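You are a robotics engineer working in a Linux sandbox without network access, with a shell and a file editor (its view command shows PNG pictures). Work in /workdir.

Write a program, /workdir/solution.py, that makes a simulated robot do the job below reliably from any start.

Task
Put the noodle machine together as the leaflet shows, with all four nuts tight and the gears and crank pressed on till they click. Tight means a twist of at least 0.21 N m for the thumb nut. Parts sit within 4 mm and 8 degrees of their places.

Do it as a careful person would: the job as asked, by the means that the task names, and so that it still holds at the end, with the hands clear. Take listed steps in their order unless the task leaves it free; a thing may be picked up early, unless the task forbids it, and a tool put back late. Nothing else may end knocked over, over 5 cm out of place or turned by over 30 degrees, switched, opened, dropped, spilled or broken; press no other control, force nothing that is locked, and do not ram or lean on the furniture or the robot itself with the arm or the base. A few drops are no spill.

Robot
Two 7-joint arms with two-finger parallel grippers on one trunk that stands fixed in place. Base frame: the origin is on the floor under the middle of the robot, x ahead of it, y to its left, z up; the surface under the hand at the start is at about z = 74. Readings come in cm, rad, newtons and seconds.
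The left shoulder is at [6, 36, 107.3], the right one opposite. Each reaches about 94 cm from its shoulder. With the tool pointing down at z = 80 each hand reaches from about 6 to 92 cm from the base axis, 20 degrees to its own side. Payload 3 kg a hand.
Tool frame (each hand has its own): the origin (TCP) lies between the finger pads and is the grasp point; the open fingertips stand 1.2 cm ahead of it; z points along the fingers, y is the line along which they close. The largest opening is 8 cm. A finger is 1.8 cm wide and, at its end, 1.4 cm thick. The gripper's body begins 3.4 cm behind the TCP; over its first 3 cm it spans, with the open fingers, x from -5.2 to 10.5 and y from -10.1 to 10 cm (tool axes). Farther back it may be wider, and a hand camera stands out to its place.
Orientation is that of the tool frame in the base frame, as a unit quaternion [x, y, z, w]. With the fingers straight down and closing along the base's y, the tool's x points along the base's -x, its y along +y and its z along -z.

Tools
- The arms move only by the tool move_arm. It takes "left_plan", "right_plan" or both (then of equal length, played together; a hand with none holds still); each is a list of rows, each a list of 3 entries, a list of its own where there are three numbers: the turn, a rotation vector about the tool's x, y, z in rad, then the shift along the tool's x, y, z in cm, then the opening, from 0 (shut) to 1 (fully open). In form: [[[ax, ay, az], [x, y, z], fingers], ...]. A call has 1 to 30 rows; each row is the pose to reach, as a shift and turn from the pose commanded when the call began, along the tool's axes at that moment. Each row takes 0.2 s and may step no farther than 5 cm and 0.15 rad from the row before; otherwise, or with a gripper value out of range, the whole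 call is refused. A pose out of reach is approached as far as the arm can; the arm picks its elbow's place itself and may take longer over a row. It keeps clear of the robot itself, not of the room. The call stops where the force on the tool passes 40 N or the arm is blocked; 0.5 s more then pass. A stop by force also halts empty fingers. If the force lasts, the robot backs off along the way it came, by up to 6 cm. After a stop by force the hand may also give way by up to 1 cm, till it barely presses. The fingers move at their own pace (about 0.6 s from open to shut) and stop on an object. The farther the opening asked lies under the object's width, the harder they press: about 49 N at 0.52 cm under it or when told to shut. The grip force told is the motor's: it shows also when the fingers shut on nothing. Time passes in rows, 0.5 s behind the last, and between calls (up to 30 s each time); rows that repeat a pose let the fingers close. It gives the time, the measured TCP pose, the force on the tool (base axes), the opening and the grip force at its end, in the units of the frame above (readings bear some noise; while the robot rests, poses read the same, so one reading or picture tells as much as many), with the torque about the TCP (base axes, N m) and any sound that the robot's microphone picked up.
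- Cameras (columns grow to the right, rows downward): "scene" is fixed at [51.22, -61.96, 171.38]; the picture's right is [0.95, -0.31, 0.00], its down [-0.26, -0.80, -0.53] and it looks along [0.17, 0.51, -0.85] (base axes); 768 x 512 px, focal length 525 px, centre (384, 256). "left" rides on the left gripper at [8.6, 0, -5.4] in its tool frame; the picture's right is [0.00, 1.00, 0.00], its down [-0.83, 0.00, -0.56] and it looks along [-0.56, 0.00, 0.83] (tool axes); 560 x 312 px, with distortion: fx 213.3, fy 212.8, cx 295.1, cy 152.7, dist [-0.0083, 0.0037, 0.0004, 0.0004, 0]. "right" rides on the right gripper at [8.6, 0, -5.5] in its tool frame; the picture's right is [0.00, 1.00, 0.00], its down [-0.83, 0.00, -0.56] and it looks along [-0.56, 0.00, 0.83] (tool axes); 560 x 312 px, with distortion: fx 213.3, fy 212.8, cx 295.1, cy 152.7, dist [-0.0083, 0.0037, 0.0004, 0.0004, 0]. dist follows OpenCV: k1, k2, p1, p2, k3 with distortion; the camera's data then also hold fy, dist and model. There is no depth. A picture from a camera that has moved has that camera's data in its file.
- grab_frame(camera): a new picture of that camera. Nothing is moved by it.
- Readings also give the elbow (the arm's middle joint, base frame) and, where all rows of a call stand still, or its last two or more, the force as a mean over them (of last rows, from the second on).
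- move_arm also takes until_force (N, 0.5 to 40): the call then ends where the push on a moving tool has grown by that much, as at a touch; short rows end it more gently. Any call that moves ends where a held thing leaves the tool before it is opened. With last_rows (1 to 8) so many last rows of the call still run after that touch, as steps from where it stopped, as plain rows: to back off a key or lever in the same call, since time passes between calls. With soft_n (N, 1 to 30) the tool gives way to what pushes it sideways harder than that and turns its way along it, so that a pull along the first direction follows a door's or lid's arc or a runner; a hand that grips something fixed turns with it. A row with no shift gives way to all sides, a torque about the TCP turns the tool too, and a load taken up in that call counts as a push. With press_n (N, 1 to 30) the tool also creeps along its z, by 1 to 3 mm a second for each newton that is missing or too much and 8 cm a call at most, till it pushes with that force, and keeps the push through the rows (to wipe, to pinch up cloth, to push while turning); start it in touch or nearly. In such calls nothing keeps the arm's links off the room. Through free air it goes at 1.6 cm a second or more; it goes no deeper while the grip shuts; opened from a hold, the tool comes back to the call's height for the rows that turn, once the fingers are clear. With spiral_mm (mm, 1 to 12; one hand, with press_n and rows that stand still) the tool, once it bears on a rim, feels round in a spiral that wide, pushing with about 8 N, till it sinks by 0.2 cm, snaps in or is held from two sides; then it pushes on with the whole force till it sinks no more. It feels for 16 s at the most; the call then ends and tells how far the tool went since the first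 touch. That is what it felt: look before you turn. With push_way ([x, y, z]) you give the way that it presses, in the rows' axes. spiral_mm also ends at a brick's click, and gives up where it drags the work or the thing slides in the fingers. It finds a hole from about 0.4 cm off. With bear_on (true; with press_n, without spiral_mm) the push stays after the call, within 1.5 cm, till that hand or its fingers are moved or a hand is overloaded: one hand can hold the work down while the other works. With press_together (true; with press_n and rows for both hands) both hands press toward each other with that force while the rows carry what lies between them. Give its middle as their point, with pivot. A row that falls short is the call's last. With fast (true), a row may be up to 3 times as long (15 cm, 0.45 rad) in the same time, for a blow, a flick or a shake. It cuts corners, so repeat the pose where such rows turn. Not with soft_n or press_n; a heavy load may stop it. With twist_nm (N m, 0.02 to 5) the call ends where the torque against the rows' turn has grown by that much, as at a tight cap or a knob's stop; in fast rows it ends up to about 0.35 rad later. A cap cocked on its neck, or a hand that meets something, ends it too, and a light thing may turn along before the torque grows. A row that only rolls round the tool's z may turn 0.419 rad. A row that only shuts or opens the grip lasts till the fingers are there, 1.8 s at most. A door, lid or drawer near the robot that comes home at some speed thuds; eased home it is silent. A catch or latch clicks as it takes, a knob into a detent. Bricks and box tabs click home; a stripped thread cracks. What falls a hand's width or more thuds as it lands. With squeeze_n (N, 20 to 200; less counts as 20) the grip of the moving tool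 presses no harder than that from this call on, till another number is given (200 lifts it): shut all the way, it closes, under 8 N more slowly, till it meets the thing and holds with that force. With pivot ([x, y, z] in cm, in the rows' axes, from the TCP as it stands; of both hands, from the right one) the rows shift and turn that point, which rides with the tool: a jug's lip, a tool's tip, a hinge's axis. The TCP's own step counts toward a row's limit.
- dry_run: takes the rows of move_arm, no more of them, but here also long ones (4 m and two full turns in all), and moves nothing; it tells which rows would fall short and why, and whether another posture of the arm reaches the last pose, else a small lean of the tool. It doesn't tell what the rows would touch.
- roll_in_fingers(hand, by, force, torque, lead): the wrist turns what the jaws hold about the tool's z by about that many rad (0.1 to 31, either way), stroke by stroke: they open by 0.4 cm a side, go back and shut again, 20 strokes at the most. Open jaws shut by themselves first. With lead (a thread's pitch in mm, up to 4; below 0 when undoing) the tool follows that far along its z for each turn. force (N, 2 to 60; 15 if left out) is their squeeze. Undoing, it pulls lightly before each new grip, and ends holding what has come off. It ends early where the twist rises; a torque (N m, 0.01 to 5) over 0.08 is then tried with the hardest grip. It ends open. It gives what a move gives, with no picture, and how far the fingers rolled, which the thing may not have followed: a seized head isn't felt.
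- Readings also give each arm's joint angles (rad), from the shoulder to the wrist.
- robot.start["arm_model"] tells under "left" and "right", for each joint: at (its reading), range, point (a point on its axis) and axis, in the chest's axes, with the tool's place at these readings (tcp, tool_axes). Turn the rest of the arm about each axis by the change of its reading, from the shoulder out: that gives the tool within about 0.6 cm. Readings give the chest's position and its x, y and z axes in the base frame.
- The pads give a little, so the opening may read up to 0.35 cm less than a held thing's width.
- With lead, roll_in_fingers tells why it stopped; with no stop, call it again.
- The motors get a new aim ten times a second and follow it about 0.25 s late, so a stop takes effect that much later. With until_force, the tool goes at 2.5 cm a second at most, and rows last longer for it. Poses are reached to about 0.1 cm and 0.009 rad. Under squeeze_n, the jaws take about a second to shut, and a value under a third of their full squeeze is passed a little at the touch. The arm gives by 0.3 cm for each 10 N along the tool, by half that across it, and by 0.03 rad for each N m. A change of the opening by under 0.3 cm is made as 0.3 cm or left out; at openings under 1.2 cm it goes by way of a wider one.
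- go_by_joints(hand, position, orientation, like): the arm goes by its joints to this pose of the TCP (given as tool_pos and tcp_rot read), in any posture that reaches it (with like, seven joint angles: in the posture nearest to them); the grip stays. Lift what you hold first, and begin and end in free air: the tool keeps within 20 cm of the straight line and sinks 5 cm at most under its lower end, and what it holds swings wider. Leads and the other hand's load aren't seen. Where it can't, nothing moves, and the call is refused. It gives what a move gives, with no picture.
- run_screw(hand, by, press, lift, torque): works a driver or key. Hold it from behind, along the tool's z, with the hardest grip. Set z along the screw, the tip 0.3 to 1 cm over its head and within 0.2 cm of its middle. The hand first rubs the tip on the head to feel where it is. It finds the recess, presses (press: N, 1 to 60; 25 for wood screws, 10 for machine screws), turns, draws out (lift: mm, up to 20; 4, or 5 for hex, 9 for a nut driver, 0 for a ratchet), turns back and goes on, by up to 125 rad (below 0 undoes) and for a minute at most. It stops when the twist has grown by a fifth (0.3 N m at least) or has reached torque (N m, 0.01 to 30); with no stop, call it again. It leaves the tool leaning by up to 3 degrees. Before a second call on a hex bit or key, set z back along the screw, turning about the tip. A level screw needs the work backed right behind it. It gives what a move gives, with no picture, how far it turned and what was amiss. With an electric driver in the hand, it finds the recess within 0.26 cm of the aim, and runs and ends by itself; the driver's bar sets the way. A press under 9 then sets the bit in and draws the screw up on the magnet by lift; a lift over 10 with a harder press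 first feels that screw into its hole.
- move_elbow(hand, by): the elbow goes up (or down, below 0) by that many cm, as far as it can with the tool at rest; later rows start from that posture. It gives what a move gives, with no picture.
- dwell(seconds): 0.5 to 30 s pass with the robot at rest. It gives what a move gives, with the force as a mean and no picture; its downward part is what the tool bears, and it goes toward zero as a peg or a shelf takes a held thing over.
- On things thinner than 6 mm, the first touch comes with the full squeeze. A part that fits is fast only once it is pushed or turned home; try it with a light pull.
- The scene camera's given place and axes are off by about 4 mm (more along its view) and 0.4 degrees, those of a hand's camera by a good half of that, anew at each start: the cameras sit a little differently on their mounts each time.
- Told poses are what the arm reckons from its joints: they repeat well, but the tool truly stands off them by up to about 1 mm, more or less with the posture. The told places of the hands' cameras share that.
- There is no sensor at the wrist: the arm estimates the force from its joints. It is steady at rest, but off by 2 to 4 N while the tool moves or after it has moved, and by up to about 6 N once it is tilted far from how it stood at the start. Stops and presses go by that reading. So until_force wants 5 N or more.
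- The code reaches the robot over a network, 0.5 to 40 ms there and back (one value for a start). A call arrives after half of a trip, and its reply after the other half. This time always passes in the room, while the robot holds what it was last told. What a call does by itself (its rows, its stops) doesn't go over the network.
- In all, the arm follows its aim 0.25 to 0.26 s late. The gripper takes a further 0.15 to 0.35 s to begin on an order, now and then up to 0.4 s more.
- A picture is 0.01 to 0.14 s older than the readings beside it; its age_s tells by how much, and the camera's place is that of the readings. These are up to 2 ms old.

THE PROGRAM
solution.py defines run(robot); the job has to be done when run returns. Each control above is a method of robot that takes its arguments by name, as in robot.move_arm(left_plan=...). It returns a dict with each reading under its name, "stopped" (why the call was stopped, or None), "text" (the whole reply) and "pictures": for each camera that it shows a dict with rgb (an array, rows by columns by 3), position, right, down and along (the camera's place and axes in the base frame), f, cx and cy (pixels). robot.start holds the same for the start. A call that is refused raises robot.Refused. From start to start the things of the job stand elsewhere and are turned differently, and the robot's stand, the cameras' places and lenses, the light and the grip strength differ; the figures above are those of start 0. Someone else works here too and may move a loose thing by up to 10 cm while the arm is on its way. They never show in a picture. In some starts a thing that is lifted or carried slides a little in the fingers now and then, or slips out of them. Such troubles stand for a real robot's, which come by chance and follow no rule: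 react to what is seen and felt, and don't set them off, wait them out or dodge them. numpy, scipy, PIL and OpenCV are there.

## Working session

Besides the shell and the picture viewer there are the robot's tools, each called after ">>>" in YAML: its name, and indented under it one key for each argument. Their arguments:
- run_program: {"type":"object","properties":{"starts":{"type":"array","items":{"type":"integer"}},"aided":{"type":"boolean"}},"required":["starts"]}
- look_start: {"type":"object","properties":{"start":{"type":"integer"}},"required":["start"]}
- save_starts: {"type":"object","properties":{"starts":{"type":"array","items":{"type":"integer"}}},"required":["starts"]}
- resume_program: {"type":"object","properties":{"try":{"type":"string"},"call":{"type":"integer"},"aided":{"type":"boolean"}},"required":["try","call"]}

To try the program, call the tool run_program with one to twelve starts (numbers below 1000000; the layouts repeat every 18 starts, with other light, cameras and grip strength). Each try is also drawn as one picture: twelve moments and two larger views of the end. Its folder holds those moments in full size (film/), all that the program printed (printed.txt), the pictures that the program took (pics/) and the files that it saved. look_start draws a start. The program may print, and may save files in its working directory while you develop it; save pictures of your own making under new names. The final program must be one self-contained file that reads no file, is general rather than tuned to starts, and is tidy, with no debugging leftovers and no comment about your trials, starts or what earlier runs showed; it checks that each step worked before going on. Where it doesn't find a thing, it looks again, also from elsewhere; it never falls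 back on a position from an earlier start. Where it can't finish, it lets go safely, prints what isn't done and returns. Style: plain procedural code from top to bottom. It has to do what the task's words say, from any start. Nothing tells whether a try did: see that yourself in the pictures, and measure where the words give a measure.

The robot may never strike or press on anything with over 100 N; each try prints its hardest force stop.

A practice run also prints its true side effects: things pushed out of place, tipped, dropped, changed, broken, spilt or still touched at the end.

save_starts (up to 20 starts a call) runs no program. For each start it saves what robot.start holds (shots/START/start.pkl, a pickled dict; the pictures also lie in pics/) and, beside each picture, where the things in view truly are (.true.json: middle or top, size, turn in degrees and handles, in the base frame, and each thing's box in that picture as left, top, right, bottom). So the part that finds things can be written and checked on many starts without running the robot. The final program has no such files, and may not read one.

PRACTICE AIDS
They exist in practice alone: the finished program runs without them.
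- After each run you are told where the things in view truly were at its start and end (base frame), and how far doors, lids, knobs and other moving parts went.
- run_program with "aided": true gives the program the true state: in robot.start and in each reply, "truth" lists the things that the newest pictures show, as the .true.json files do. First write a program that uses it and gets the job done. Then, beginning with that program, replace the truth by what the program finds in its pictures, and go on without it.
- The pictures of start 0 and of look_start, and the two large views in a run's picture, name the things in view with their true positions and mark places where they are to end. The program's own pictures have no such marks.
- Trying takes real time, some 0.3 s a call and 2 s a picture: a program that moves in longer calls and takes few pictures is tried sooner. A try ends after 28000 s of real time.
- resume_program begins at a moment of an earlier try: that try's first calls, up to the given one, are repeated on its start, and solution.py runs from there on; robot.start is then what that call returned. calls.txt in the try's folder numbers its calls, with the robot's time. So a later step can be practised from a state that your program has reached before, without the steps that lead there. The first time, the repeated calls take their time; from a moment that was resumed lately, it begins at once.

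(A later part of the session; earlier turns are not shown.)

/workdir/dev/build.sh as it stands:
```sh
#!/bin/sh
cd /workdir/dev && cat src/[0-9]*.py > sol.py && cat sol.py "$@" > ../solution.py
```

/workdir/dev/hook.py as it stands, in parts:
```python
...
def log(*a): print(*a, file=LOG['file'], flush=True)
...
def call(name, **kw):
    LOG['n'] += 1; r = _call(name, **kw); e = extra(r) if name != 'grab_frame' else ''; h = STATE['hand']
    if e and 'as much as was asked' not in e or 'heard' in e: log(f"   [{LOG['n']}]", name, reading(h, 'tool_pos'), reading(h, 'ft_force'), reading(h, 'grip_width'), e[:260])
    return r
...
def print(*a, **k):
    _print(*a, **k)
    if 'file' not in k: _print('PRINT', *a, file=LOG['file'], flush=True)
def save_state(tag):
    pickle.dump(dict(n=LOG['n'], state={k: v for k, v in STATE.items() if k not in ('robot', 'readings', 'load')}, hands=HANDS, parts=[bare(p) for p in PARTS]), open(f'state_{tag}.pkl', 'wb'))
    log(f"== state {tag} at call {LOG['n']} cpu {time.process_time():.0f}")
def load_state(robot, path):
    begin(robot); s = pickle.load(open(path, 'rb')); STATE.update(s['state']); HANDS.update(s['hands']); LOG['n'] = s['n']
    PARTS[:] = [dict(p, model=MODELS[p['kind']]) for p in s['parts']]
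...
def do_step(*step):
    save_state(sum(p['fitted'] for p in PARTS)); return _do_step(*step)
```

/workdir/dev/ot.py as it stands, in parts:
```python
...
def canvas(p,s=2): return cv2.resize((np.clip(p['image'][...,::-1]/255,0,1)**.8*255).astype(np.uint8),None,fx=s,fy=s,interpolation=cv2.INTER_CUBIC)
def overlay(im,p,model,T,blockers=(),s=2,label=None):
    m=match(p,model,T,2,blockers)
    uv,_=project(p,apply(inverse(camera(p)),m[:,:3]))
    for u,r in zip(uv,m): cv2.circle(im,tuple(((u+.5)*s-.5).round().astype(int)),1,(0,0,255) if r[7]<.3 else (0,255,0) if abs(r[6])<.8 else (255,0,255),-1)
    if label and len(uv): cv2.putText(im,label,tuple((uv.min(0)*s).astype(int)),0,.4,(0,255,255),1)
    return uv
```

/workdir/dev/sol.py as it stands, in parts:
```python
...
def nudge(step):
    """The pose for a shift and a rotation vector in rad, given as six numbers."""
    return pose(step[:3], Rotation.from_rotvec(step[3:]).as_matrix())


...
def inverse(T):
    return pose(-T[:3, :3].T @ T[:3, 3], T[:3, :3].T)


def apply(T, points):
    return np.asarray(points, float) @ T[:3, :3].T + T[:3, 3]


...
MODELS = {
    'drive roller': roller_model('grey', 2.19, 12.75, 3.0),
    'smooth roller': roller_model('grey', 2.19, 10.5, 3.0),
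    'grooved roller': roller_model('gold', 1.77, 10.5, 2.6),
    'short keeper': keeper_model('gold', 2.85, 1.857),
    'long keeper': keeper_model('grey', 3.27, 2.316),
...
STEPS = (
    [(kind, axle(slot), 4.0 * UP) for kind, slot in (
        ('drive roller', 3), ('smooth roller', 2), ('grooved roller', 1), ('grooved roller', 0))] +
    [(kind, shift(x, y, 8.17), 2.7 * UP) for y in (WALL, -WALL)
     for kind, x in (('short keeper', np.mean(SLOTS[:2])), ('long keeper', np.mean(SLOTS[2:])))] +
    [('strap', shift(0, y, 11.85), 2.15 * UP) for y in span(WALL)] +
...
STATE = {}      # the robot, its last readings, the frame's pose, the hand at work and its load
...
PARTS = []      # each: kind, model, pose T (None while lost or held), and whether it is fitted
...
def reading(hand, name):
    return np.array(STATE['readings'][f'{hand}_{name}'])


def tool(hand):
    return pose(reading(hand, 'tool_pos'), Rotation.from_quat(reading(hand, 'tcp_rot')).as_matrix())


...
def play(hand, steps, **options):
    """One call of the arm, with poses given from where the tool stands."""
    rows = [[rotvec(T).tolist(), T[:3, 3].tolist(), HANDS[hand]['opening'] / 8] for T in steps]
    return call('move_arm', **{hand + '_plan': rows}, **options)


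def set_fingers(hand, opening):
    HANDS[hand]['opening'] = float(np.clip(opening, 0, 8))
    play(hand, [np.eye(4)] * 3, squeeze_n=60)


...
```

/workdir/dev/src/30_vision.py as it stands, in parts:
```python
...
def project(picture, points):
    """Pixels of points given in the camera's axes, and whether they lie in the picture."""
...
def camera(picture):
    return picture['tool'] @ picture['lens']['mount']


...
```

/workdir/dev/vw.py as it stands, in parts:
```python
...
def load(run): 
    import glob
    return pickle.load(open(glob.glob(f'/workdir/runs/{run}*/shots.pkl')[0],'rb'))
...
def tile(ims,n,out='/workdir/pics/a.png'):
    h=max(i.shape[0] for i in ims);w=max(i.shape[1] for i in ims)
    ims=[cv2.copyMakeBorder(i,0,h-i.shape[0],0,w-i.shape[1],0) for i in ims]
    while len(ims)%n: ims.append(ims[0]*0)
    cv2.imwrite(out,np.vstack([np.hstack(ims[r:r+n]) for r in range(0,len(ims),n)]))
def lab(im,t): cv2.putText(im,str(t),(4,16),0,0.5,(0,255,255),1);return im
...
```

```bash
cd /workdir; cut -c1-200 runs/021_start10/log.txt | awk '/state 3/,/state 4/' | head -50; grep "spotted.*roller\|spotted strap" runs/021_start10/log.txt;  cut -c1-220 runs/021_start10/log.txt | awk '/state 8/,/state end/' | head -50
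```

```text
== state 3 at call 89 cpu 45
[89 209s] plan grooved roller left 3.5 [  65.25   37.78   76.92  121.3  -132.65    0.36] w 4.03 
[92 224s] close grooved roller 0.55 [ 0.05 -0.03 -0.02  0.07 -0.01  0.  ] w 4.54 p10
[95 232s] gripped [-0.04 -0.02 -0.03  0.28  0.47 -0.03] w 3.55 
[100 244s] held grooved roller 0.56 [ 0.06 -0.01 -0.07  0.01  0.12 -0.05] w 3.53 p11
[102 248s] short 3.71 [-0.02  2.08 -3.07  0.14 -0.09  0.03] w 3.55 
[104 249s] held grooved roller 0.50 [ 0.   -0.   -0.02  0.   -1.8  -0.24] w 3.55 p12
[106 252s] short 3.61 [ 0.08  2.11 -2.93 -0.18  0.18 -0.33] w 3.55 
[108 254s] held grooved roller 0.51 [ 0.01  0.   -0.01 -0.   -2.7  -0.01] w 3.55 p13
[110 258s] short 3.51 [ 0.2   2.04 -2.85 -0.1  -0.27 -0.74] w 3.55 
[112 259s] held grooved roller 0.53 [-0.02  0.01 -0.02 -0.   -3.14 -0.07] w 3.55 p14
[114 263s] short 3.73 [ 0.36  2.09 -3.07 -0.13 -0.34 -0.27] w 3.57 
[116 264s] held grooved roller 0.57 [ 0.03  0.    0.01  0.01 -2.44 -0.09] w 3.57 p15
[118 268s] short 3.89 [ 0.58  2.26 -3.12  0.15 -0.06 -0.33] w 3.55 
[120 269s] held grooved roller 0.54 [ 0.    0.    0.02  0.   -0.79 -0.02] w 3.55 p16
[122 273s] short 3.49 [ 0.58  2.07 -2.75  0.34 -0.08 -0.6 ] w 3.55 
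PRINT grooved roller: it does not go into its seat
[127 285s] held grooved roller 0.54 [-0.04  0.01  0.35 -0.06  1.04  0.2 ] w 3.55 p17
[132 294s] plan grooved roller left 3.5 [  65.19   37.77   76.9   121.24 -132.63    0.44] w 4.56 
[134 301s] close grooved roller 0.54 [-0.03 -0.02  0.07  0.06  0.42 -0.  ] w 4.56 p18
[137 309s] gripped [ 0.07 -0.03  0.    0.02  0.02  0.07] w 3.55 
[142 321s] held grooved roller 0.55 [-0.08 -0.   -0.15  0.   -0.07  0.18] w 3.55 p19
[144 325s] short 3.66 [-0.05  2.11 -2.99  0.03 -0.19 -0.3 ] w 3.55 
[146 326s] held grooved roller 0.51 [ 0.03 -0.01  0.03  0.01 -1.41 -0.13] w 3.55 p20
[148 330s] short 3.71 [ 0.1   2.17 -3.   -0.11 -0.62 -0.3 ] w 3.55 
[150 331s] held grooved roller 0.52 [-0.01  0.01 -0.01 -0.   -0.74 -0.1 ] w 3.55 p21
[152 335s] short 3.63 [ 0.17  2.08 -2.97  0.04 -0.29 -0.56] w 3.55 
[154 336s] held grooved roller 0.50 [ 0.    0.    0.    0.   -2.07 -0.1 ] w 3.55 p22
[156 340s] short 3.66 [ 0.22  2.07 -3.01 -0.1  -0.26 -0.34] w 3.55 
[158 341s] held grooved roller 0.54 [ 0.48  0.01  0.04 -0.   -2.55 -0.01] w 3.55 p23
[160 345s] short 3.85 [ 0.32  2.23 -3.13 -0.22 -0.32 -0.42] w 3.55 
[162 346s] held grooved roller 0.51 [-0.11  0.    0.01 -0.   -1.3   0.02] w 3.55 p24
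[164 349s] short 3.99 [ 0.45  2.31 -3.23 -0.   -0.26 -0.13] w 3.55 
PRINT grooved roller: it does not go into its seat
[169 361s] held grooved roller 0.45 [ 0.08 -0.   -0.02 -0.01 -1.55  0.12] w 3.55 p25
[174 370s] plan grooved roller left 3.5 [  65.24   37.83   76.88  121.71 -132.15    0.5 ] w 4.56 
[176 379s] close grooved roller 0.48 [-0.02  0.01 -0.06 -0.09 -0.61  0.  ] w 4.56 p26
[179 387s] gripped [ 0.03 -0.01  0.06 -0.06  0.03  0.19] w 3.55 
[184 400s] held grooved roller 0.57 [-0.48 -0.   -0.17  0.01  0.49 -0.31] w 3.55 p27
[186 403s] short 3.64 [-0.    2.13 -2.95 -0.2  -0.52 -0.39] w 3.55 
[188 405s] held grooved roller 0.51 [ 0.02 -0.    0.02  0.   -2.37  0.05] w 3.55 p28
[190 408s] short 3.66 [ 0.08  2.11 -2.98 -0.21 -0.35 -0.31] w 3.55 
[192 410s] held grooved roller 0.55 [ 0.01  0.    0.01 -0.   -2.34  0.05] w 3.55 p29
[194 413s] short 3.75 [ 0.3   2.15 -3.06 -0.19 -0.07 -0.46] w 3.55 
[196 415s] held grooved roller 0.51 [ 0.    0.    0.01 -0.   -1.05  0.01] w 3.55 p30
[198 418s] short 3.73 [ 0.25  2.17 -3.02  0.23 -0.31 -0.6 ] w 3.55 
[200 420s] held grooved roller 0.51 [-0.01 -0.   -0.01 -0.   -1.39  0.06] w 3.55 p31
[202 423s] short 3.85 [ 0.39  2.22 -3.12  0.45 -0.49 -0.31] w 3.55 
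[204 424s] held grooved roller 0.53 [-0.01  0.    0.01 -0.01 -0.59  0.06] w 3.55 p32
[206 428s] short 3.72 [ 0.42  2.1  -3.05  0.03 -0.52 -0.18] w 3.55 
[43 80s] spotted strap 0.92 [ 94.22  37.04  75.18   0.46  -0.8  106.13] w 8.0 
[43 80s] spotted strap 0.89 [ 89.71  35.87  75.22  -0.34  -0.24 105.25] w 8.0 
[43 80s] spotted grooved roller 0.63 [ 65.34  38.77  76.52   5.59 125.04 124.29] w 8.0 
[43 80s] spotted smooth roller 0.61 [72.23 39.84 77.01 89.65 -4.06 -4.08] w 8.0 
[43 80s] spotted drive roller 0.61 [78.99 39.23 76.99 89.91 -3.96 -3.95] w 8.0 
[43 80s] spotted grooved roller 0.50 [58.7  41.03 76.47 88.85 -4.   -4.09] w 8.0 
[370 778s] spotted strap 0.73 [87.51 28.74 73.97 -1.75 -1.76 92.46] w 8.0 
[395 918s] spotted strap 0.67 [83.07 28.33 74.01 -2.21 -2.36 89.76] w 8.0 
== state 8 at call 355 cpu 115
[355 742s] plan strap left 0.6 [ 89.37  36.47  76.19 102.53 134.26  19.18] w 2.5 
[358 751s] close strap 0.67 [ 0.    0.02 -0.02 -0.05  0.01 -0.07] w 2.79 p60
[361 759s] gripped [ 0.09 -0.05  0.02 -0.1   0.15 -0.14] w 1.87 
   [363] move_arm [82.13 23.42 91.53] [ 0.9 -1.7  0.2] 0.0 heard: thud | stopped in row 13 (left hand): the held thing left the tool; the commanded pose is now the measured one
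PRINT strap: stopped in row 13 (left hand): the held thing left the tool; the commanded pose is now the measured one
[370 778s] spotted strap 0.73 [87.51 28.74 73.97 -1.75 -1.76 92.46] w 8.0 
[373 815s] close strap 0.67 [ 0.   -0.01  0.02 -0.02 -0.01 -0.03] w 8.0 p61
[380 857s] close strap 0.77 [-0.18 -0.19  0.04  0.    0.04 -0.98] w 7.98 p62
[387 899s] close strap 0.04 [-0.12 -0.23 -0.01  0.    0.08 -2.1 ] w 8.0 p63
PRINT strap: it is not where it was
[395 918s] spotted strap 0.67 [83.07 28.33 74.01 -2.21 -2.36 89.76] w 8.0 
[395 918s] plan strap left 1.4 [ 83.04  29.    75.31 127.11 126.63   1.12] w 8.0 
[397 929s] close strap 0.65 [ 0.02 -0.03 -0.   -0.01 -0.   -0.06] w 2.81 p64
[400 939s] gripped [ 0.04 -0.02 -0.03  0.27 -0.27  0.38] w 1.76 
[404 948s] held strap 0.94 [-0.07 -0.    0.15  0.    0.18 -0.15] w 1.76 p65
[406 952s] short -0.10 [-0.06  0.02  0.1  -0.23  0.09  0.17] w 1.76 
[410 957s] seat strap 0.89 [ 0.07  0.01 -0.01 -0.04 -0.22 -0.32] w 2.27 p66
== state 9 at call 410 cpu 1309
[413 996s] close strap 0.81 [-0.03  0.09  0.    0.03  0.02 -0.98] w 7.96 p67
[418 1007s] plan strap left 0.3 [ 89.53  36.42  76.15 103.15 134.54  19.9 ] w 0.0 
[421 1012s] close strap 0.74 [-0.31 -0.14 -0.01 -0.03  0.08 -1.39] w 2.79 p68
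[424 1020s] gripped [-0.02 -0.03  0.04 -0.1   0.05  0.22] w 1.87 
[428 1028s] held strap 0.78 [ 0.07  0.02  0.   -0.03  0.02 -0.24] w 1.87 p69
[430 1031s] short 2.00 [-0.1  -0.03 -2.   -0.37 -0.06  0.31] w 1.85 
   [431] move_arm [69.23 14.3  86.85] [ 0.4 -1.   1.4] 1.76 the left tool went since the first touch: [0.07, -0.01, -1.73] | stopped in row 8 (left hand): it sank and bears again, or is held from two sides; the commanded
[431 1035s] spiral 0.02 [-0.18 -0.02 -0.02 -0.36  3.26 -0.84] w 1.76 
[435 1040s] seat strap 0.91 [-0.03 -0.05  0.04  0.06 -0.34  0.22] w 2.27 p70
== state end at call 435 cpu 1434
```

```bash
cd /workdir; cut -c1-200 runs/021_start0/log.txt | awk '/state 4/,/state end/' | head -44; grep -h "held" runs/021_start0/log.txt | cut -c1-120 | head -5; tail -5 runs/021_start0/calls.txt | cut -c1-200; ls runs/021_start0
```

```text
== state 4 at call 104 cpu 42
[104 233s] plan short keeper right 2.3 [  60.75  -30.1    77.34   -0.69 -170.     -0.04] w 4.01 
[108 244s] close short keeper 0.74 [ 0.06  0.   -0.02 -0.    0.01  0.85] w 3.01 p13
[111 252s] gripped [ 0.07 -0.02  0.02  0.07 -0.14 -0.07] w 2.09 
[115 259s] held short keeper 0.72 [-0.06  0.    0.   -0.04  0.18  0.1 ] w 2.09 p14
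[117 263s] short -0.04 [-0.03  0.03  0.03 -0.11  0.07 -0.05] w 2.09 
[121 268s] seat short keeper 0.82 [-0.05  0.05  0.01 -0.43  0.34  0.06] w 2.57 p15
== state 5 at call 121 cpu 45
[121 268s] plan long keeper right 0.3 [ 56.95 -25.9   77.26  -6.9  179.87   0.04] w 2.57 
[123 273s] close long keeper 0.77 [ 0.02 -0.06  0.   -0.   -0.03  0.42] w 3.08 p16
[126 280s] gripped [-0.01  0.03 -0.03 -0.1   0.14 -0.11] w 2.09 
[130 287s] held long keeper 0.73 [-0.05 -0.01  0.41  0.   -0.78 -0.06] w 2.09 p17
[132 292s] short -0.05 [-0.04 -0.02  0.05 -0.2  -0.42  0.24] w 2.09 
[136 297s] seat long keeper 0.92 [-0.06  0.01  0.03 -0.4  -0.4  -0.71] w 2.57 p18
== state 6 at call 136 cpu 46
[136 297s] plan short keeper right 2.7 [  59.32  -18.28   77.5  -169.98  -17.95  -45.54] w 2.57 
[139 308s] close short keeper 0.89 [ 0.   -0.04 -0.01 -0.    0.    0.16] w 3.08 p19
[142 316s] gripped [ 0.04 -0.02  0.   -0.04 -0.03 -0.04] w 2.11 
   [143] move_arm [ 59.35 -18.3   80.52] [-1.3  1.  -1.4] 0.0 stopped in row 6 (right hand): the held thing left the tool; the commanded pose is now the measured one
PRINT short keeper: stopped in row 6 (right hand): the held thing left the tool; the commanded pose is now the measured one
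[151 336s] spotted short keeper 0.73 [ 59.57 -18.19  74.01   0.01  -0.01  11.39] w 7.97 
[151 336s] plan short keeper right 2.2 [  58.19  -18.47   77.42 -174.47  -17.39  -30.79] w 7.97 
[155 350s] close short keeper 0.82 [-0.01 -0.08 -0.01  0.   -0.01 -0.1 ] w 3.01 p20
[158 358s] gripped [-0.06 -0.03 -0.02 -0.13  0.21 -0.16] w 0.0 
PRINT short keeper: it is not in the fingers as it should be
[172 385s] spotted short keeper 0.57 [ 59.31 -27.46  74.01  -0.    -0.    15.85] w 7.99 
[172 385s] plan short keeper right 0.2 [ 59.31 -27.46  77.26 -24.81 178.28  -0.  ] w 7.99 
[174 390s] close short keeper 0.35 [ 0.4  -0.86  0.   -0.    0.01 -0.31] w 3.02 p21
PRINT short keeper: it is not where it was
[181 403s] spotted short keeper 0.46 [ 59.02 -27.09  74.01   0.01  -0.02  16.08] w 7.99 
[181 403s] plan short keeper right 0.2 [ 59.02 -27.09  77.26 -25.18 178.21   0.01] w 7.99 
[183 408s] close short keeper 0.37 [-0.65  0.17  0.   -0.    0.01  0.16] w 3.01 p22
PRINT short keeper: it is not where it was
[196 431s] spotted short keeper 0.60 [ 59.29 -27.49  74.01  -0.    -0.    15.54] w 7.99 
[196 431s] plan short keeper right 0.2 [ 59.29 -27.49  77.26 -24.33 178.35  -0.  ] w 7.99 
[198 436s] close short keeper 0.44 [-0.57 -0.84  0.   -0.01 -0.01  0.13] w 3.04 p23
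PRINT short keeper: it is not where it was
[211 458s] spotted short keeper 0.67 [ 59.71 -28.93  74.01  -0.01  -0.    14.72] w 7.99 
[211 458s] plan short keeper right 0.2 [ 59.71 -28.93  77.26 -23.06 178.52  -0.01] w 7.99 
[213 462s] close short keeper 0.32 [ 0.1  -0.12  0.    0.01  0.01  0.59] w 3.01 p24
PRINT short keeper: it is not where it was
[220 475s] spotted short keeper 0.45 [ 58.87 -27.45  74.01  -0.02  -0.    14.49] w 7.99 
[220 475s] plan short keeper right 0.2 [ 58.87 -27.45  77.26 -22.7  178.56  -0.02] w 7.99 
[222 481s] close short keeper 0.40 [-0.27 -0.19 -0.    0.02 -0.    0.04] w 2.99 p25
[52 120s] held drive roller 0.70 [ 0.02  0.01 -0.01 -0.01  0.49  0.12] w 4.34 p2
[67 151s] held smooth roller 0.61 [-0.02  0.01  0.05 -0.01  0.27  0.36] w 4.34 p5
[83 188s] held grooved roller 0.59 [-0.    0.   -0.02 -0.   -0.37  0.14] w 3.53 p8
[98 222s] held grooved roller 0.60 [ 0.09  0.01 -0.08 -0.01 -0.02  0.22] w 3.53 p11
[115 259s] held short keeper 0.72 [-0.06  0.    0.   -0.04  0.18  0.1 ] w 2.09 p14
239 513.9 s move_arm
240 513.9 s grab_frame
241 516.4 s move_arm
242 516.5 s grab_frame
243 518.6 s move_arm
calls.txt
dev
film
film.png
log.txt
pics
printed.txt
solution.py
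state_0.pkl
state_1.pkl
state_2.pkl
state_3.pkl
state_4.pkl
state_5.pkl
state_6.pkl
state_end.pkl
```

View /workdir/runs/021_start10/film.png

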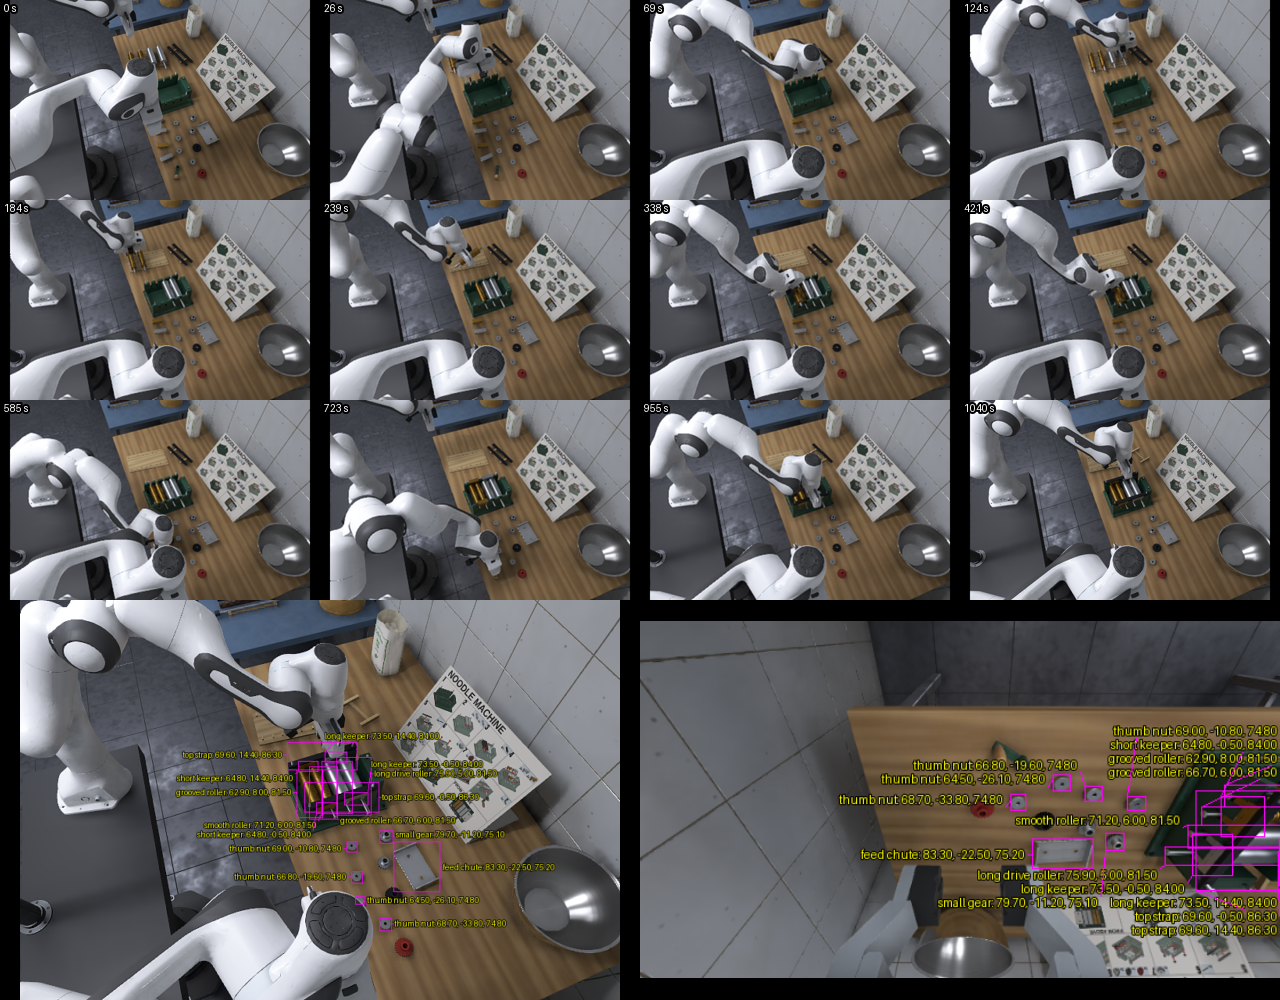

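```bash
cd /workdir/dev; cat > pv.py <<'E'
"""pv.py RUN idxlist [ncols] [crop] : show the hook's saved pictures with the fitted model"""
from ot import *
import sys,glob
def get(run,i):
    d=pickle.load(open(f'/workdir/runs/{run}/dev/{i:03d}.pkl','rb'));d['picture']['image']=d['picture']['image'].astype(np.float32)
    d['kind']=next((k for k in MODELS if k in d['text']),None);return d
def restore(d):
    STATE.update(frame=d['frame'],hand=d['hand']);PARTS[:]=[dict(p,model=MODELS[p['kind']]) for p in d['parts']]
def show(d,label='',crop=True,s=2,T=None,size=(420,300)):
    im=canvas(d['picture'],s);T=d['T'] if T is None else T
    if T is not None:
        overlay(im,d['picture'],MODELS[d['kind']],T,s=s)
        if crop:
            c=(project(d['picture'],apply(inverse(camera(d['picture'])),[T[:3,3]]))[0][0]*s).astype(int)
            x=np.clip(c[0]-size[0]//2,0,im.shape[1]-size[0]);y=np.clip(c[1]-size[1]//2,0,im.shape[0]-size[1]);im=im[y:y+size[1],x:x+size[0]].copy()
    return vw.lab(im,f"{label} {d['text']}")
if __name__=='__main__':
    crop=len(sys.argv)<5
    vw.tile([show(get(sys.argv[1],i),i,crop,2 if crop else 1) for i in eval(sys.argv[2])],int(sys.argv[3]))
E
python3 pv.py 021_start0 "[19,20,21]" 3; python3 -c "
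from pv import *
for i in (19,20,21):
    d=get('021_start0',i);print([(t['centre'],t['yaw'],t['tilt']) for t in d['truth'] if 'short k' in t['name']])
print(d['truth'][0])"
```

```text
[([60.7, -18.1, 75.9], -78.0, 0), ([64.8, 4.5, 84.0], -90.0, 0)]
[([59.6, -18.2, 75.9], -79.0, 0), ([64.8, 4.5, 84.0], -90.0, 0)]
[([59.4, -28.3, 75.0], -74.0, 90), ([64.8, 4.5, 84.0], -90.0, 0)]
{'name': 'grooved roller', 'centre': [66.6, -4.0, 81.5], 'size': [3.6, 3.6, 19.4], 'yaw': 180.0, 'tilt': 90, 'foot_top_z': [79.4, 83.6]}
```

View /workdir/pics/a.png

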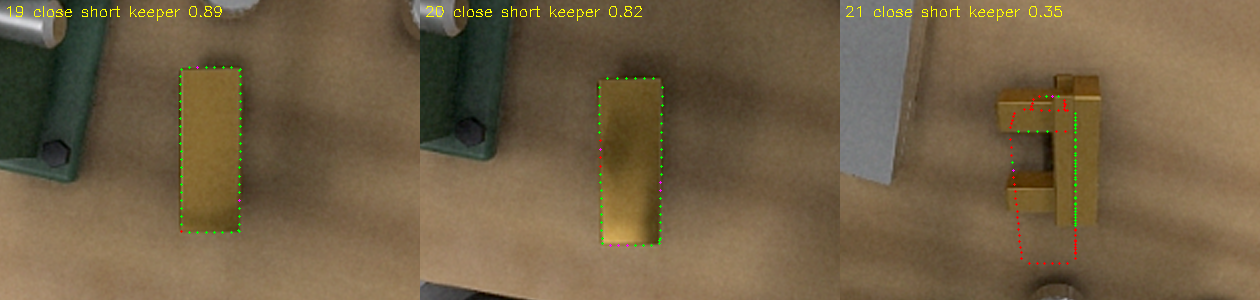

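```bash
cd /workdir/dev; cat > u2.py <<'E'
def stroke(hand,a,dz,per=.41,hold=0,**kw):
    n=int(np.ceil(abs(a)/per));st=[nudge([0,0,dz*k/n,0,0,a*k/n]) for k in range(1,n+1)]
    return play(hand,st+st[-1:]*hold,**kw)
def status(hand,tag,Q,see=True):
    t=None;M=tool(hand)
    if see:
        call('grab_frame',camera=hand);t=min((t for t in STATE['readings']['truth'] if 'nut' in t['name']),key=lambda t:np.hypot(*(np.array(t['centre'])-Q[:3,3])[:2]))
    log(tag,(M[:3,3]-Q[:3,3]),'j7',reading(hand,'joint angles')[6],'F',reading(hand,'ft_force'),'Mz',reading(hand,'moment')[2],'w',reading(hand,'grip_width'),t and (t['centre'][2],t['yaw']))
COUNT=[0]
def screw_down(hand):
    COUNT[0]+=1;Q=tool(hand)
    def rewind():
        set_fingers(hand,3.6);stroke(hand,-(reading(hand,'joint angles')[6]+3.3)*SIGN,0,hold=2);set_fingers(hand,0);status(hand,'regrip',Q,False)
    a=reading(hand,'joint angles')[6];stroke(hand,.4,0);SIGN=np.sign(reading(hand,'joint angles')[6]-a);log('sign',SIGN)
    if COUNT[0]==2:
        for k in range(5):
            r=call('roll_in_fingers',hand=hand,by=31,lead=1.0,torque=.35,force=30);status(hand,'roll',Q)
            if r['stopped']: break
    else:
        for k in range(12):
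            a=min(4.9,1.8-reading(hand,'joint angles')[6])
            r=stroke(hand,a,a/62.8,twist_nm=.25);status(hand,'fwd',Q,k>5)
            if r['stopped']: break
            rewind()
    rewind()
    for k in range(12):
        stroke(hand,.04*(1 if COUNT[0]!=3 else 2),0,per=.02,hold=3);status(hand,'tight',Q)
def run(robot):
    load_state(robot,'../021_start3/state_end.pkl')
    for step in STEPS[10:13]:
        if not do_step(*step): break
    save_state('end')
E
sed -i 's/^def load_state(robot, path):/def load_state(robot, path):\n    path = path.replace("..", "\/workdir\/runs")/' hook.py; sh build.sh hook.py u2.py; grep "state end" ../runs/021_start3/log.txt
```

```text
== state end at call 205 cpu 87
```

>>> resume_program:
  try: "021_start3"
  call: 205
  aided: true

```text
start 3: the program crashed; ended at 646 s after 113 calls; force stops 0; side effects: none; picture: runs/022_start3/film.png
truly, at the start (base frame, cm): grooved roller middle [58.5, 28.3, 76.6], turned -14.0 degrees; grooved roller middle [65.1, 26.6, 76.6], turned -14.0 degrees; smooth roller middle [71.7, 24.9, 77.0], turned -14.0 degrees; long drive roller middle [78.0, 22.2, 77.0], turned -14.0 degrees; short keeper middle [58.9, -17.1, 75.9], turned -85.0 degrees; short keeper middle [61.2, -30.1, 75.9], turned -71.0 degrees; long keeper middle [57.5, -22.5, 75.9], turned -84.0 degrees; long keeper middle [60.2, -36.7, 75.9], turned -108.0 degrees; top strap middle [88.4, 17.2, 75.6], turned -77.0 degrees; top strap middle [92.9, 18.3, 75.6], turned -77.0 degrees; feed chute middle [90.8, -21.6, 75.2], turned -79.0 degrees; thumb nut middle [65.5, -20.3, 74.8], turned -122.0 degrees; thumb nut middle [75.2, -25.1, 74.8], turned -60.0 degrees; thumb nut middle [69.6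, -37.5, 74.8], turned -86.0 degrees; thumb nut middle [70.3, -43.2, 74.8], turned -69.0 degrees; small gear middle [81.1, -17.4, 75.1], turned -112.0 degrees
truly, at the end (base frame, cm): grooved roller middle [63.0, -4.0, 81.5], turned 180.0 degrees; grooved roller middle [66.6, -4.0, 81.5], turned 180.0 degrees; smooth roller middle [71.2, -3.9, 81.5], turned 180.0 degrees; long drive roller middle [75.8, -5.0, 81.5], turned 0.0 degrees; short keeper middle [64.8, -10.5, 84.0], turned 90.0 degrees; short keeper middle [64.8, 4.4, 84.0], turned -90.0 degrees; long keeper middle [73.5, -10.5, 84.0], turned -90.0 degrees; long keeper middle [73.5, 4.5, 84.0], turned -90.0 degrees; top strap middle [69.7, -10.6, 86.3], turned 0.0 degrees; top strap middle [69.6, 4.4, 86.3], turned 0.0 degrees; feed chute middle [90.8, -21.6, 75.2], turned -79.0 degrees; thumb nut middle [78.9, 4.5, 88.0], turned -167.0 degrees; thumb nut middle [75.2, -25.1, 74.8], turned -60.0 degrees; thumb nut middle [69.6, -37.5, 74.8], turned -86.0 degrees; thumb nut middle [70.3, -43.2, 74.8], turned -69.0 degrees; small gear middle [81.1, -17.4, 75.1], turned -112.0 degrees
nut: the arm fell short
Traceback (most recent call last):
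  File "solution.py", line 1258, in do_step
    fit_part(take(carry))
    ~~~~~~~~^^^^^^^^^^^^^
  File "solution.py", line 1227, in fit_part
    let_go(hand, seated, RELEASE)
    ~~~~~~^^^^^^^^^^^^^^^^^^^^^^^
  File "solution.py", line 1139, in let_go
    move(hand, within_reach(hand, tool(hand) @ shift(z=2.5 - STANDOFF)))
    ~~~~^^^^^^^^^^^^^^^^^^^^^^^^^^^^^^^^^^^^^^^^^^^^^^^^^^^^^^^^^^^^^^^^
  File "solution.py", line 931, in move
    raise Mishap(stopped)
<run_path>.Mishap: the arm fell short

During handling of the above exception, another exception occurred:

Traceback (most recent call last):
  File "solution.py", line 1352, in run
    if not do_step(*step): break
           ~~~~~~~^^^^^^^
  File "solution.py", line 1321, in do_step
    save_state(sum(p['fitted'] for p in PARTS)); return _do_step(*step)
                                                        ~~~~~~~~^^^^^^^
  File "solution.py", line 1267, in do_step
    recover()
    ~~~~~~~^^
  File "solution.py", line 1240, in recover
    move(hand, within_reach(hand, tool(hand) @ shift(z=-4)))
    ~~~~^^^^^^^^^^^^^^^^^^^^^^^^^^^^^^^^^^^^^^^^^^^^^^^^^^^^
  File "solution.py", line 931, in move
    raise Mishap(stopped)
<run_path>.Mishap: the arm fell short
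```

```bash
cd /workdir; cut -c1-330 runs/022_start3/log.txt | head -48; tail -4 runs/022_start3/log.txt | cut -c1-400
```

```text
== state 10 at call 205 cpu 1
[205 478s] relay nut right 0.3 [ 58.   -20.    75.71 -90.   155.88   0.  ] w 2.35 
[208 503s] close nut 0.75 [-0.02  0.    0.    0.02 -0.01  0.  ] w 3.77 p1
[211 510s] gripped [ 0.03  0.02  0.03 -0.1  -0.04  0.37] w 2.74 
[214 514s] held nut 0.71 [-0.19  0.    0.02  0.01 -0.52 -0.  ] w 2.74 p2
[219 522s] plan nut left 0.3 [ 58.   -20.    75.71 109.58 142.8   -0.  ] w 3.84 
[223 533s] close nut 0.69 [-0.27 -0.07 -0.   -0.01 -0.   -0.02] w 3.84 p3
[226 540s] gripped [-0.   -0.03 -0.06 -0.06 -0.08  0.03] w 2.65 
[230 547s] held nut 0.64 [-0.16 -0.    0.09  0.02  1.13 -0.  ] w 2.65 p4
[232 551s] short -0.03 [-0.1  -0.01  0.03 -0.34  0.09  0.16] w 2.65 
sign -1.0
   [234] move_arm [78.9   4.39 89.03] [ 3.3 -5.4  0.8] 2.65 left hand out of reach, approached as far as the arm can: row 8 (row 8: joint 7 at its end (1 is at the shoulder); short by 0.0 cm and 0.401 rad)
fwd [ 0.03 -0.13 -0.02] j7 -3.641 F [ 3.3 -5.4  0.8] Mz 0.25 w 2.65 None
regrip [-0.04 -0.01 -0.05] j7 -3.299 F [-2.8 -0.2  0.6] Mz 0.05 w 2.69 None
   [238] move_arm [78.85  4.53 89.  ] [ 1.8 -3.5  0.3] 2.69 left hand out of reach, approached as far as the arm can: row 1 (row 1: joint 7 at its end (1 is at the shoulder); short by 0.0 cm and 0.052 rad)
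fwd [-0.02  0.01 -0.05] j7 -3.648 F [ 1.8 -3.5  0.3] Mz 0.03 w 2.69 None
regrip [-0.07  0.01  0.02] j7 -3.3 F [-2.6 -0.4 -0.9] Mz 0.01 w 2.69 None
   [242] move_arm [78.84  4.55 89.06] [-1.  -3.2 -0.4] 2.69 left hand out of reach, approached as far as the arm can: row 1 (row 1: joint 7 at its end (1 is at the shoulder); short by 0.0 cm and 0.052 rad)
fwd [-0.03  0.03  0.01] j7 -3.649 F [-1.  -3.2 -0.4] Mz 0.11 w 2.69 None
regrip [-0.12  0.08 -0.02] j7 -3.286 F [-3.5  1.5 -0.3] Mz 0.03 w 2.65 None
   [246] move_arm [78.8   4.63 89.04] [-1.4 -1.5  1.1] 2.65 left hand out of reach, approached as far as the arm can: row 1 (row 1: joint 7 at its end (1 is at the shoulder); short by 0.0 cm and 0.052 rad)
fwd [-0.07  0.11 -0.01] j7 -3.646 F [-1.4 -1.5  1.1] Mz 0.03 w 2.65 None
regrip [-0.12  0.07 -0.06] j7 -3.299 F [-4.1 -0.1 -0.3] Mz 0.09 w 2.71 None
   [250] move_arm [78.79  4.65 88.99] [ 0.1 -0.6 -0.8] 2.71 left hand out of reach, approached as far as the arm can: row 1 (row 1: joint 7 at its end (1 is at the shoulder); short by 0.0 cm and 0.052 rad)
fwd [-0.08  0.13 -0.06] j7 -3.648 F [ 0.1 -0.6 -0.8] Mz 0.09 w 2.71 None
regrip [-0.12  0.04 -0.01] j7 -3.295 F [-1.6 -0.8 -0.3] Mz 0.05 w 2.69 None
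   [254] move_arm [78.81  4.59 89.03] [0.3 0.8 0.3] 2.69 left hand out of reach, approached as far as the arm can: row 1 (row 1: joint 7 at its end (1 is at the shoulder); short by 0.0 cm and 0.052 rad)
fwd [-0.06  0.07 -0.02] j7 -3.646 F [0.3 0.8 0.3] Mz 0.18 w 2.69 None
regrip [-0.15  0.1  -0.04] j7 -3.292 F [-3.5  1.1  0.3] Mz 0.11 w 2.65 None
   [258] move_arm [78.82  4.66 88.98] [ 0.7 -1.5  0.3] 2.65 left hand out of reach, approached as far as the arm can: row 1 (row 1: joint 7 at its end (1 is at the shoulder); short by 0.0 cm and 0.052 rad)
fwd [-0.05  0.14 -0.07] j7 -3.651 F [ 0.7 -1.5  0.3] Mz 0.13 w 2.65 (88.1, -55.0)
regrip [-0.11  0.07 -0.08] j7 -3.3 F [-2.8 -0.6 -1.5] Mz 0.23 w 2.71 None
   [263] move_arm [78.81  4.62 88.97] [ 6.9 -3.9  0.1] 2.71 left hand out of reach, approached as far as the arm can: row 1 (row 1: joint 7 at its end (1 is at the shoulder); short by 0.1 cm and 0.052 rad)
fwd [-0.06  0.1  -0.08] j7 -3.653 F [ 6.9 -3.9  0.1] Mz 0.04 w 2.71 (88.0, -75.0)
regrip [-0.19  0.14 -0.01] j7 -3.286 F [-1.3 -1.  -0.6] Mz -0.04 w 2.69 None
   [268] move_arm [78.77  4.71 89.03] [ 2.6 -1.6 -0.3] 2.69 left hand out of reach, approached as far as the arm can: row 1 (row 1: joint 7 at its end (1 is at the shoulder); short by 0.0 cm and 0.052 rad)
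fwd [-0.1   0.19 -0.02] j7 -3.653 F [ 2.6 -1.6 -0.3] Mz 0.15 w 2.69 (88.0, -96.0)
regrip [-0.19  0.16 -0.06] j7 -3.286 F [-0.9 -0.6 -0.2] Mz 0.06 w 2.65 None
   [273] move_arm [78.78  4.73 88.99] [ 6.9 -4.4  0.2] 2.65 left hand out of reach, approached as far as the arm can: row 1 (row 1: joint 7 at its end (1 is at the shoulder); short by 0.1 cm and 0.052 rad)
fwd [-0.09  0.21 -0.06] j7 -3.649 F [ 6.9 -4.4  0.2] Mz 0.23 w 2.65 (88.0, -116.0)
regrip [-0.22  0.21 -0.07] j7 -3.288 F [-1.8 -0.9  0.4] Mz 0.06 w 2.69 None
   [278] move_arm [78.76  4.83 88.97] [ 2.6 -1.1  0.7] 2.69 left hand out of reach, approached as far as the arm can: row 1 (row 1: joint 7 at its end (1 is at the shoulder); short by 0.0 cm and 0.052 rad)
fwd [-0.11  0.31 -0.08] j7 -3.651 F [ 2.6 -1.1  0.7] Mz 0.04 w 2.69 (88.0, -137.0)
regrip [-0.2   0.19 -0.12] j7 -3.299 F [1.1 1.6 0.1] Mz 0.12 w 2.69 None
   [283] move_arm [78.78  4.78 88.93] [ 5.   1.2 -0.2] 2.69 left hand out of reach, approached as far as the arm can: row 1 (row 1: joint 7 at its end (1 is at the shoulder); short by 0.0 cm and 0.052 rad)
fwd [-0.09  0.26 -0.12] j7 -3.655 F [ 5.   1.2 -0.2] Mz 0.14 w 2.69 (88.0, -157.0)
regrip [-0.19  0.18 -0.09] j7 -3.288 F [ 0.5  0.1 -0.6] Mz 0.03 w 2.65 None
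regrip [-0.26  0.23 -0.06] j7 -3.299 F [ 0.8  1.2 -0.4] Mz -0.03 w 2.65 None
tight [-0.17  0.4  -0.1 ] j7 -3.656 F [ 32.6 -15.3  -0.5] Mz 0.29 w 2.67 (88.0, -178.0)
   [317] move_arm [77.77  5.35 94.74] [ 0.   0.1 -0.5] 3.24 left hand out of reach, approached as far as the arm can: row 3 (row 3: joint 7 at its end (1 is at the shoulder); short by 1.1 cm and 0.0 rad)
PRINT nut: the arm fell short
   [318] move_arm [77.63  5.57 96.84] [-0.5 -0.1  0. ] 3.24 left hand out of reach, approached as far as the arm can: row 2 (row 2: joint 7 at its end (1 is at the shoulder); short by 0.6 cm and 0.0 rad)
```

```bash
cd /workdir/dev; cat > u2.py <<'E'
def j7(hand): return reading(hand,'joint angles')[6]
def stroke(hand,Q,a,dz,per=.41,hold=0,**kw):
    n=int(np.ceil(abs(a)/per));M=tool(hand);off=(Q-M)[:3,3]*[1,1,0]@M[:3,:3]
    st=[nudge(np.r_[off*k/n+[0,0,dz*k/n],0,0,a*k/n]) for k in range(1,n+1)]
    return play(hand,st+st[-1:]*hold,**kw)
def status(hand,tag,Q,see=True):
    t=None;M=tool(hand)
    if see:
        call('grab_frame',camera=hand);t=min((t for t in STATE['readings']['truth'] if 'nut' in t['name']),key=lambda t:np.hypot(*(np.array(t['centre'])-Q[:3,3])[:2]))
    log(tag,(M[:3,3]-Q[:3,3]),'j7',j7(hand),'F',reading(hand,'ft_force'),'Mz',reading(hand,'moment')[2],'w',reading(hand,'grip_width'),t and (t['centre'][2],t['yaw']))
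COUNT=[0]
def screw_down(hand):
    COUNT[0]+=1;Q=tool(hand)
    def rewind(to=1.6):
        set_fingers(hand,3.6);stroke(hand,Q,j7(hand)-to+1e-4,0,hold=1);set_fingers(hand,0)
    if COUNT[0]==2:
        for k in range(5):
            r=call('roll_in_fingers',hand=hand,by=31,lead=1.0,torque=.35,force=30);status(hand,'roll',Q)
            if r['stopped']: break
    else:
        for k in range(12):
            a=j7(hand)+3.2
            r=stroke(hand,Q,a,a/62.8,twist_nm=.25);status(hand,'fwd',Q,k>5)
            if r['stopped']: break
            rewind()
    rewind(0);status(hand,'regrip',Q)
    for k in range(12):
        stroke(hand,Q,.04*(1 if COUNT[0]!=3 else 3),0,per=.02,hold=3);status(hand,'tight',Q)
def run(robot):
    load_state(robot,'../021_start3/state_end.pkl')
    for step in STEPS[10:13]:
        if not do_step(*step): break
    save_state('end')
E
sh build.sh hook.py u2.py; python3 pv.py 022_start3 "[1,2,4]" 3
```

```text
(no output)
```

>>> resume_program:
  try: "021_start3"
  call: 205
  aided: true

```text
start 3: the program ran to its end; ended at 888 s after 219 calls; force stops 3, the hardest at 51 N; side effects: none; picture: runs/023_start3/film.png
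truly, at the start (base frame, cm): grooved roller middle [58.5, 28.3, 76.6], turned -14.0 degrees; grooved roller middle [65.1, 26.6, 76.6], turned -14.0 degrees; smooth roller middle [71.7, 24.9, 77.0], turned -14.0 degrees; long drive roller middle [78.0, 22.2, 77.0], turned -14.0 degrees; short keeper middle [58.9, -17.1, 75.9], turned -85.0 degrees; short keeper middle [61.2, -30.1, 75.9], turned -71.0 degrees; long keeper middle [57.5, -22.5, 75.9], turned -84.0 degrees; long keeper middle [60.2, -36.7, 75.9], turned -108.0 degrees; top strap middle [88.4, 17.2, 75.6], turned -77.0 degrees; top strap middle [92.9, 18.3, 75.6], turned -77.0 degrees; feed chute middle [90.8, -21.6, 75.2], turned -79.0 degrees; thumb nut middle [65.5, -20.3, 74.8], turned -122.0 degrees; thumb nut middle [75.2, -25.1, 74.8], turned -60.0 degrees; thumb nut middle [69.6, -37.5, 74.8], turned -86.0 degrees; thumb nut middle [70.3, -43.2, 74.8], turned -69.0 degrees; small gear middle [81.1, -17.4, 75.1], turned -112.0 degrees
truly, at the end (base frame, cm): grooved roller middle [63.0, -4.0, 81.5], turned 180.0 degrees; smooth roller middle [71.2, -3.9, 81.5], turned 180.0 degrees; long drive roller middle [75.8, -5.0, 81.5], turned 0.0 degrees; long keeper middle [73.5, -10.5, 84.0], turned -90.0 degrees; long keeper middle [73.5, 4.5, 84.0], turned -90.0 degrees; top strap middle [69.7, -10.6, 86.3], turned 0.0 degrees; top strap middle [69.7, 4.3, 87.4], turned 1.0 degrees; feed chute middle [90.8, -21.6, 75.2], turned -79.0 degrees; thumb nut middle [75.2, -25.1, 74.8], turned -60.0 degrees; thumb nut middle [69.6, -37.5, 74.8], turned -86.0 degrees; thumb nut middle [70.3, -43.2, 74.8], turned -69.0 degrees; small gear middle [81.1, -17.4, 75.1], turned -112.0 degrees; small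 gear middle [73.6, -17.3, 75.1], turned -115.0 degrees; large black gear middle [82.5, -37.9, 75.1], turned -97.0 degrees; large red gear middle [82.8, -46.1, 75.1], turned -108.0 degrees; crank middle [65.3, -50.4, 77.1], turned -128.0 degrees
nut: the arm fell short
nut: stopped in row 6 (left hand): the held thing left the tool; the commanded pose is now the measured one
nut: a nut is not to be found
nut: a nut is not to be found
nut: a nut is not to be found
nut: a nut is not to be found
nut: a nut is not to be found
```

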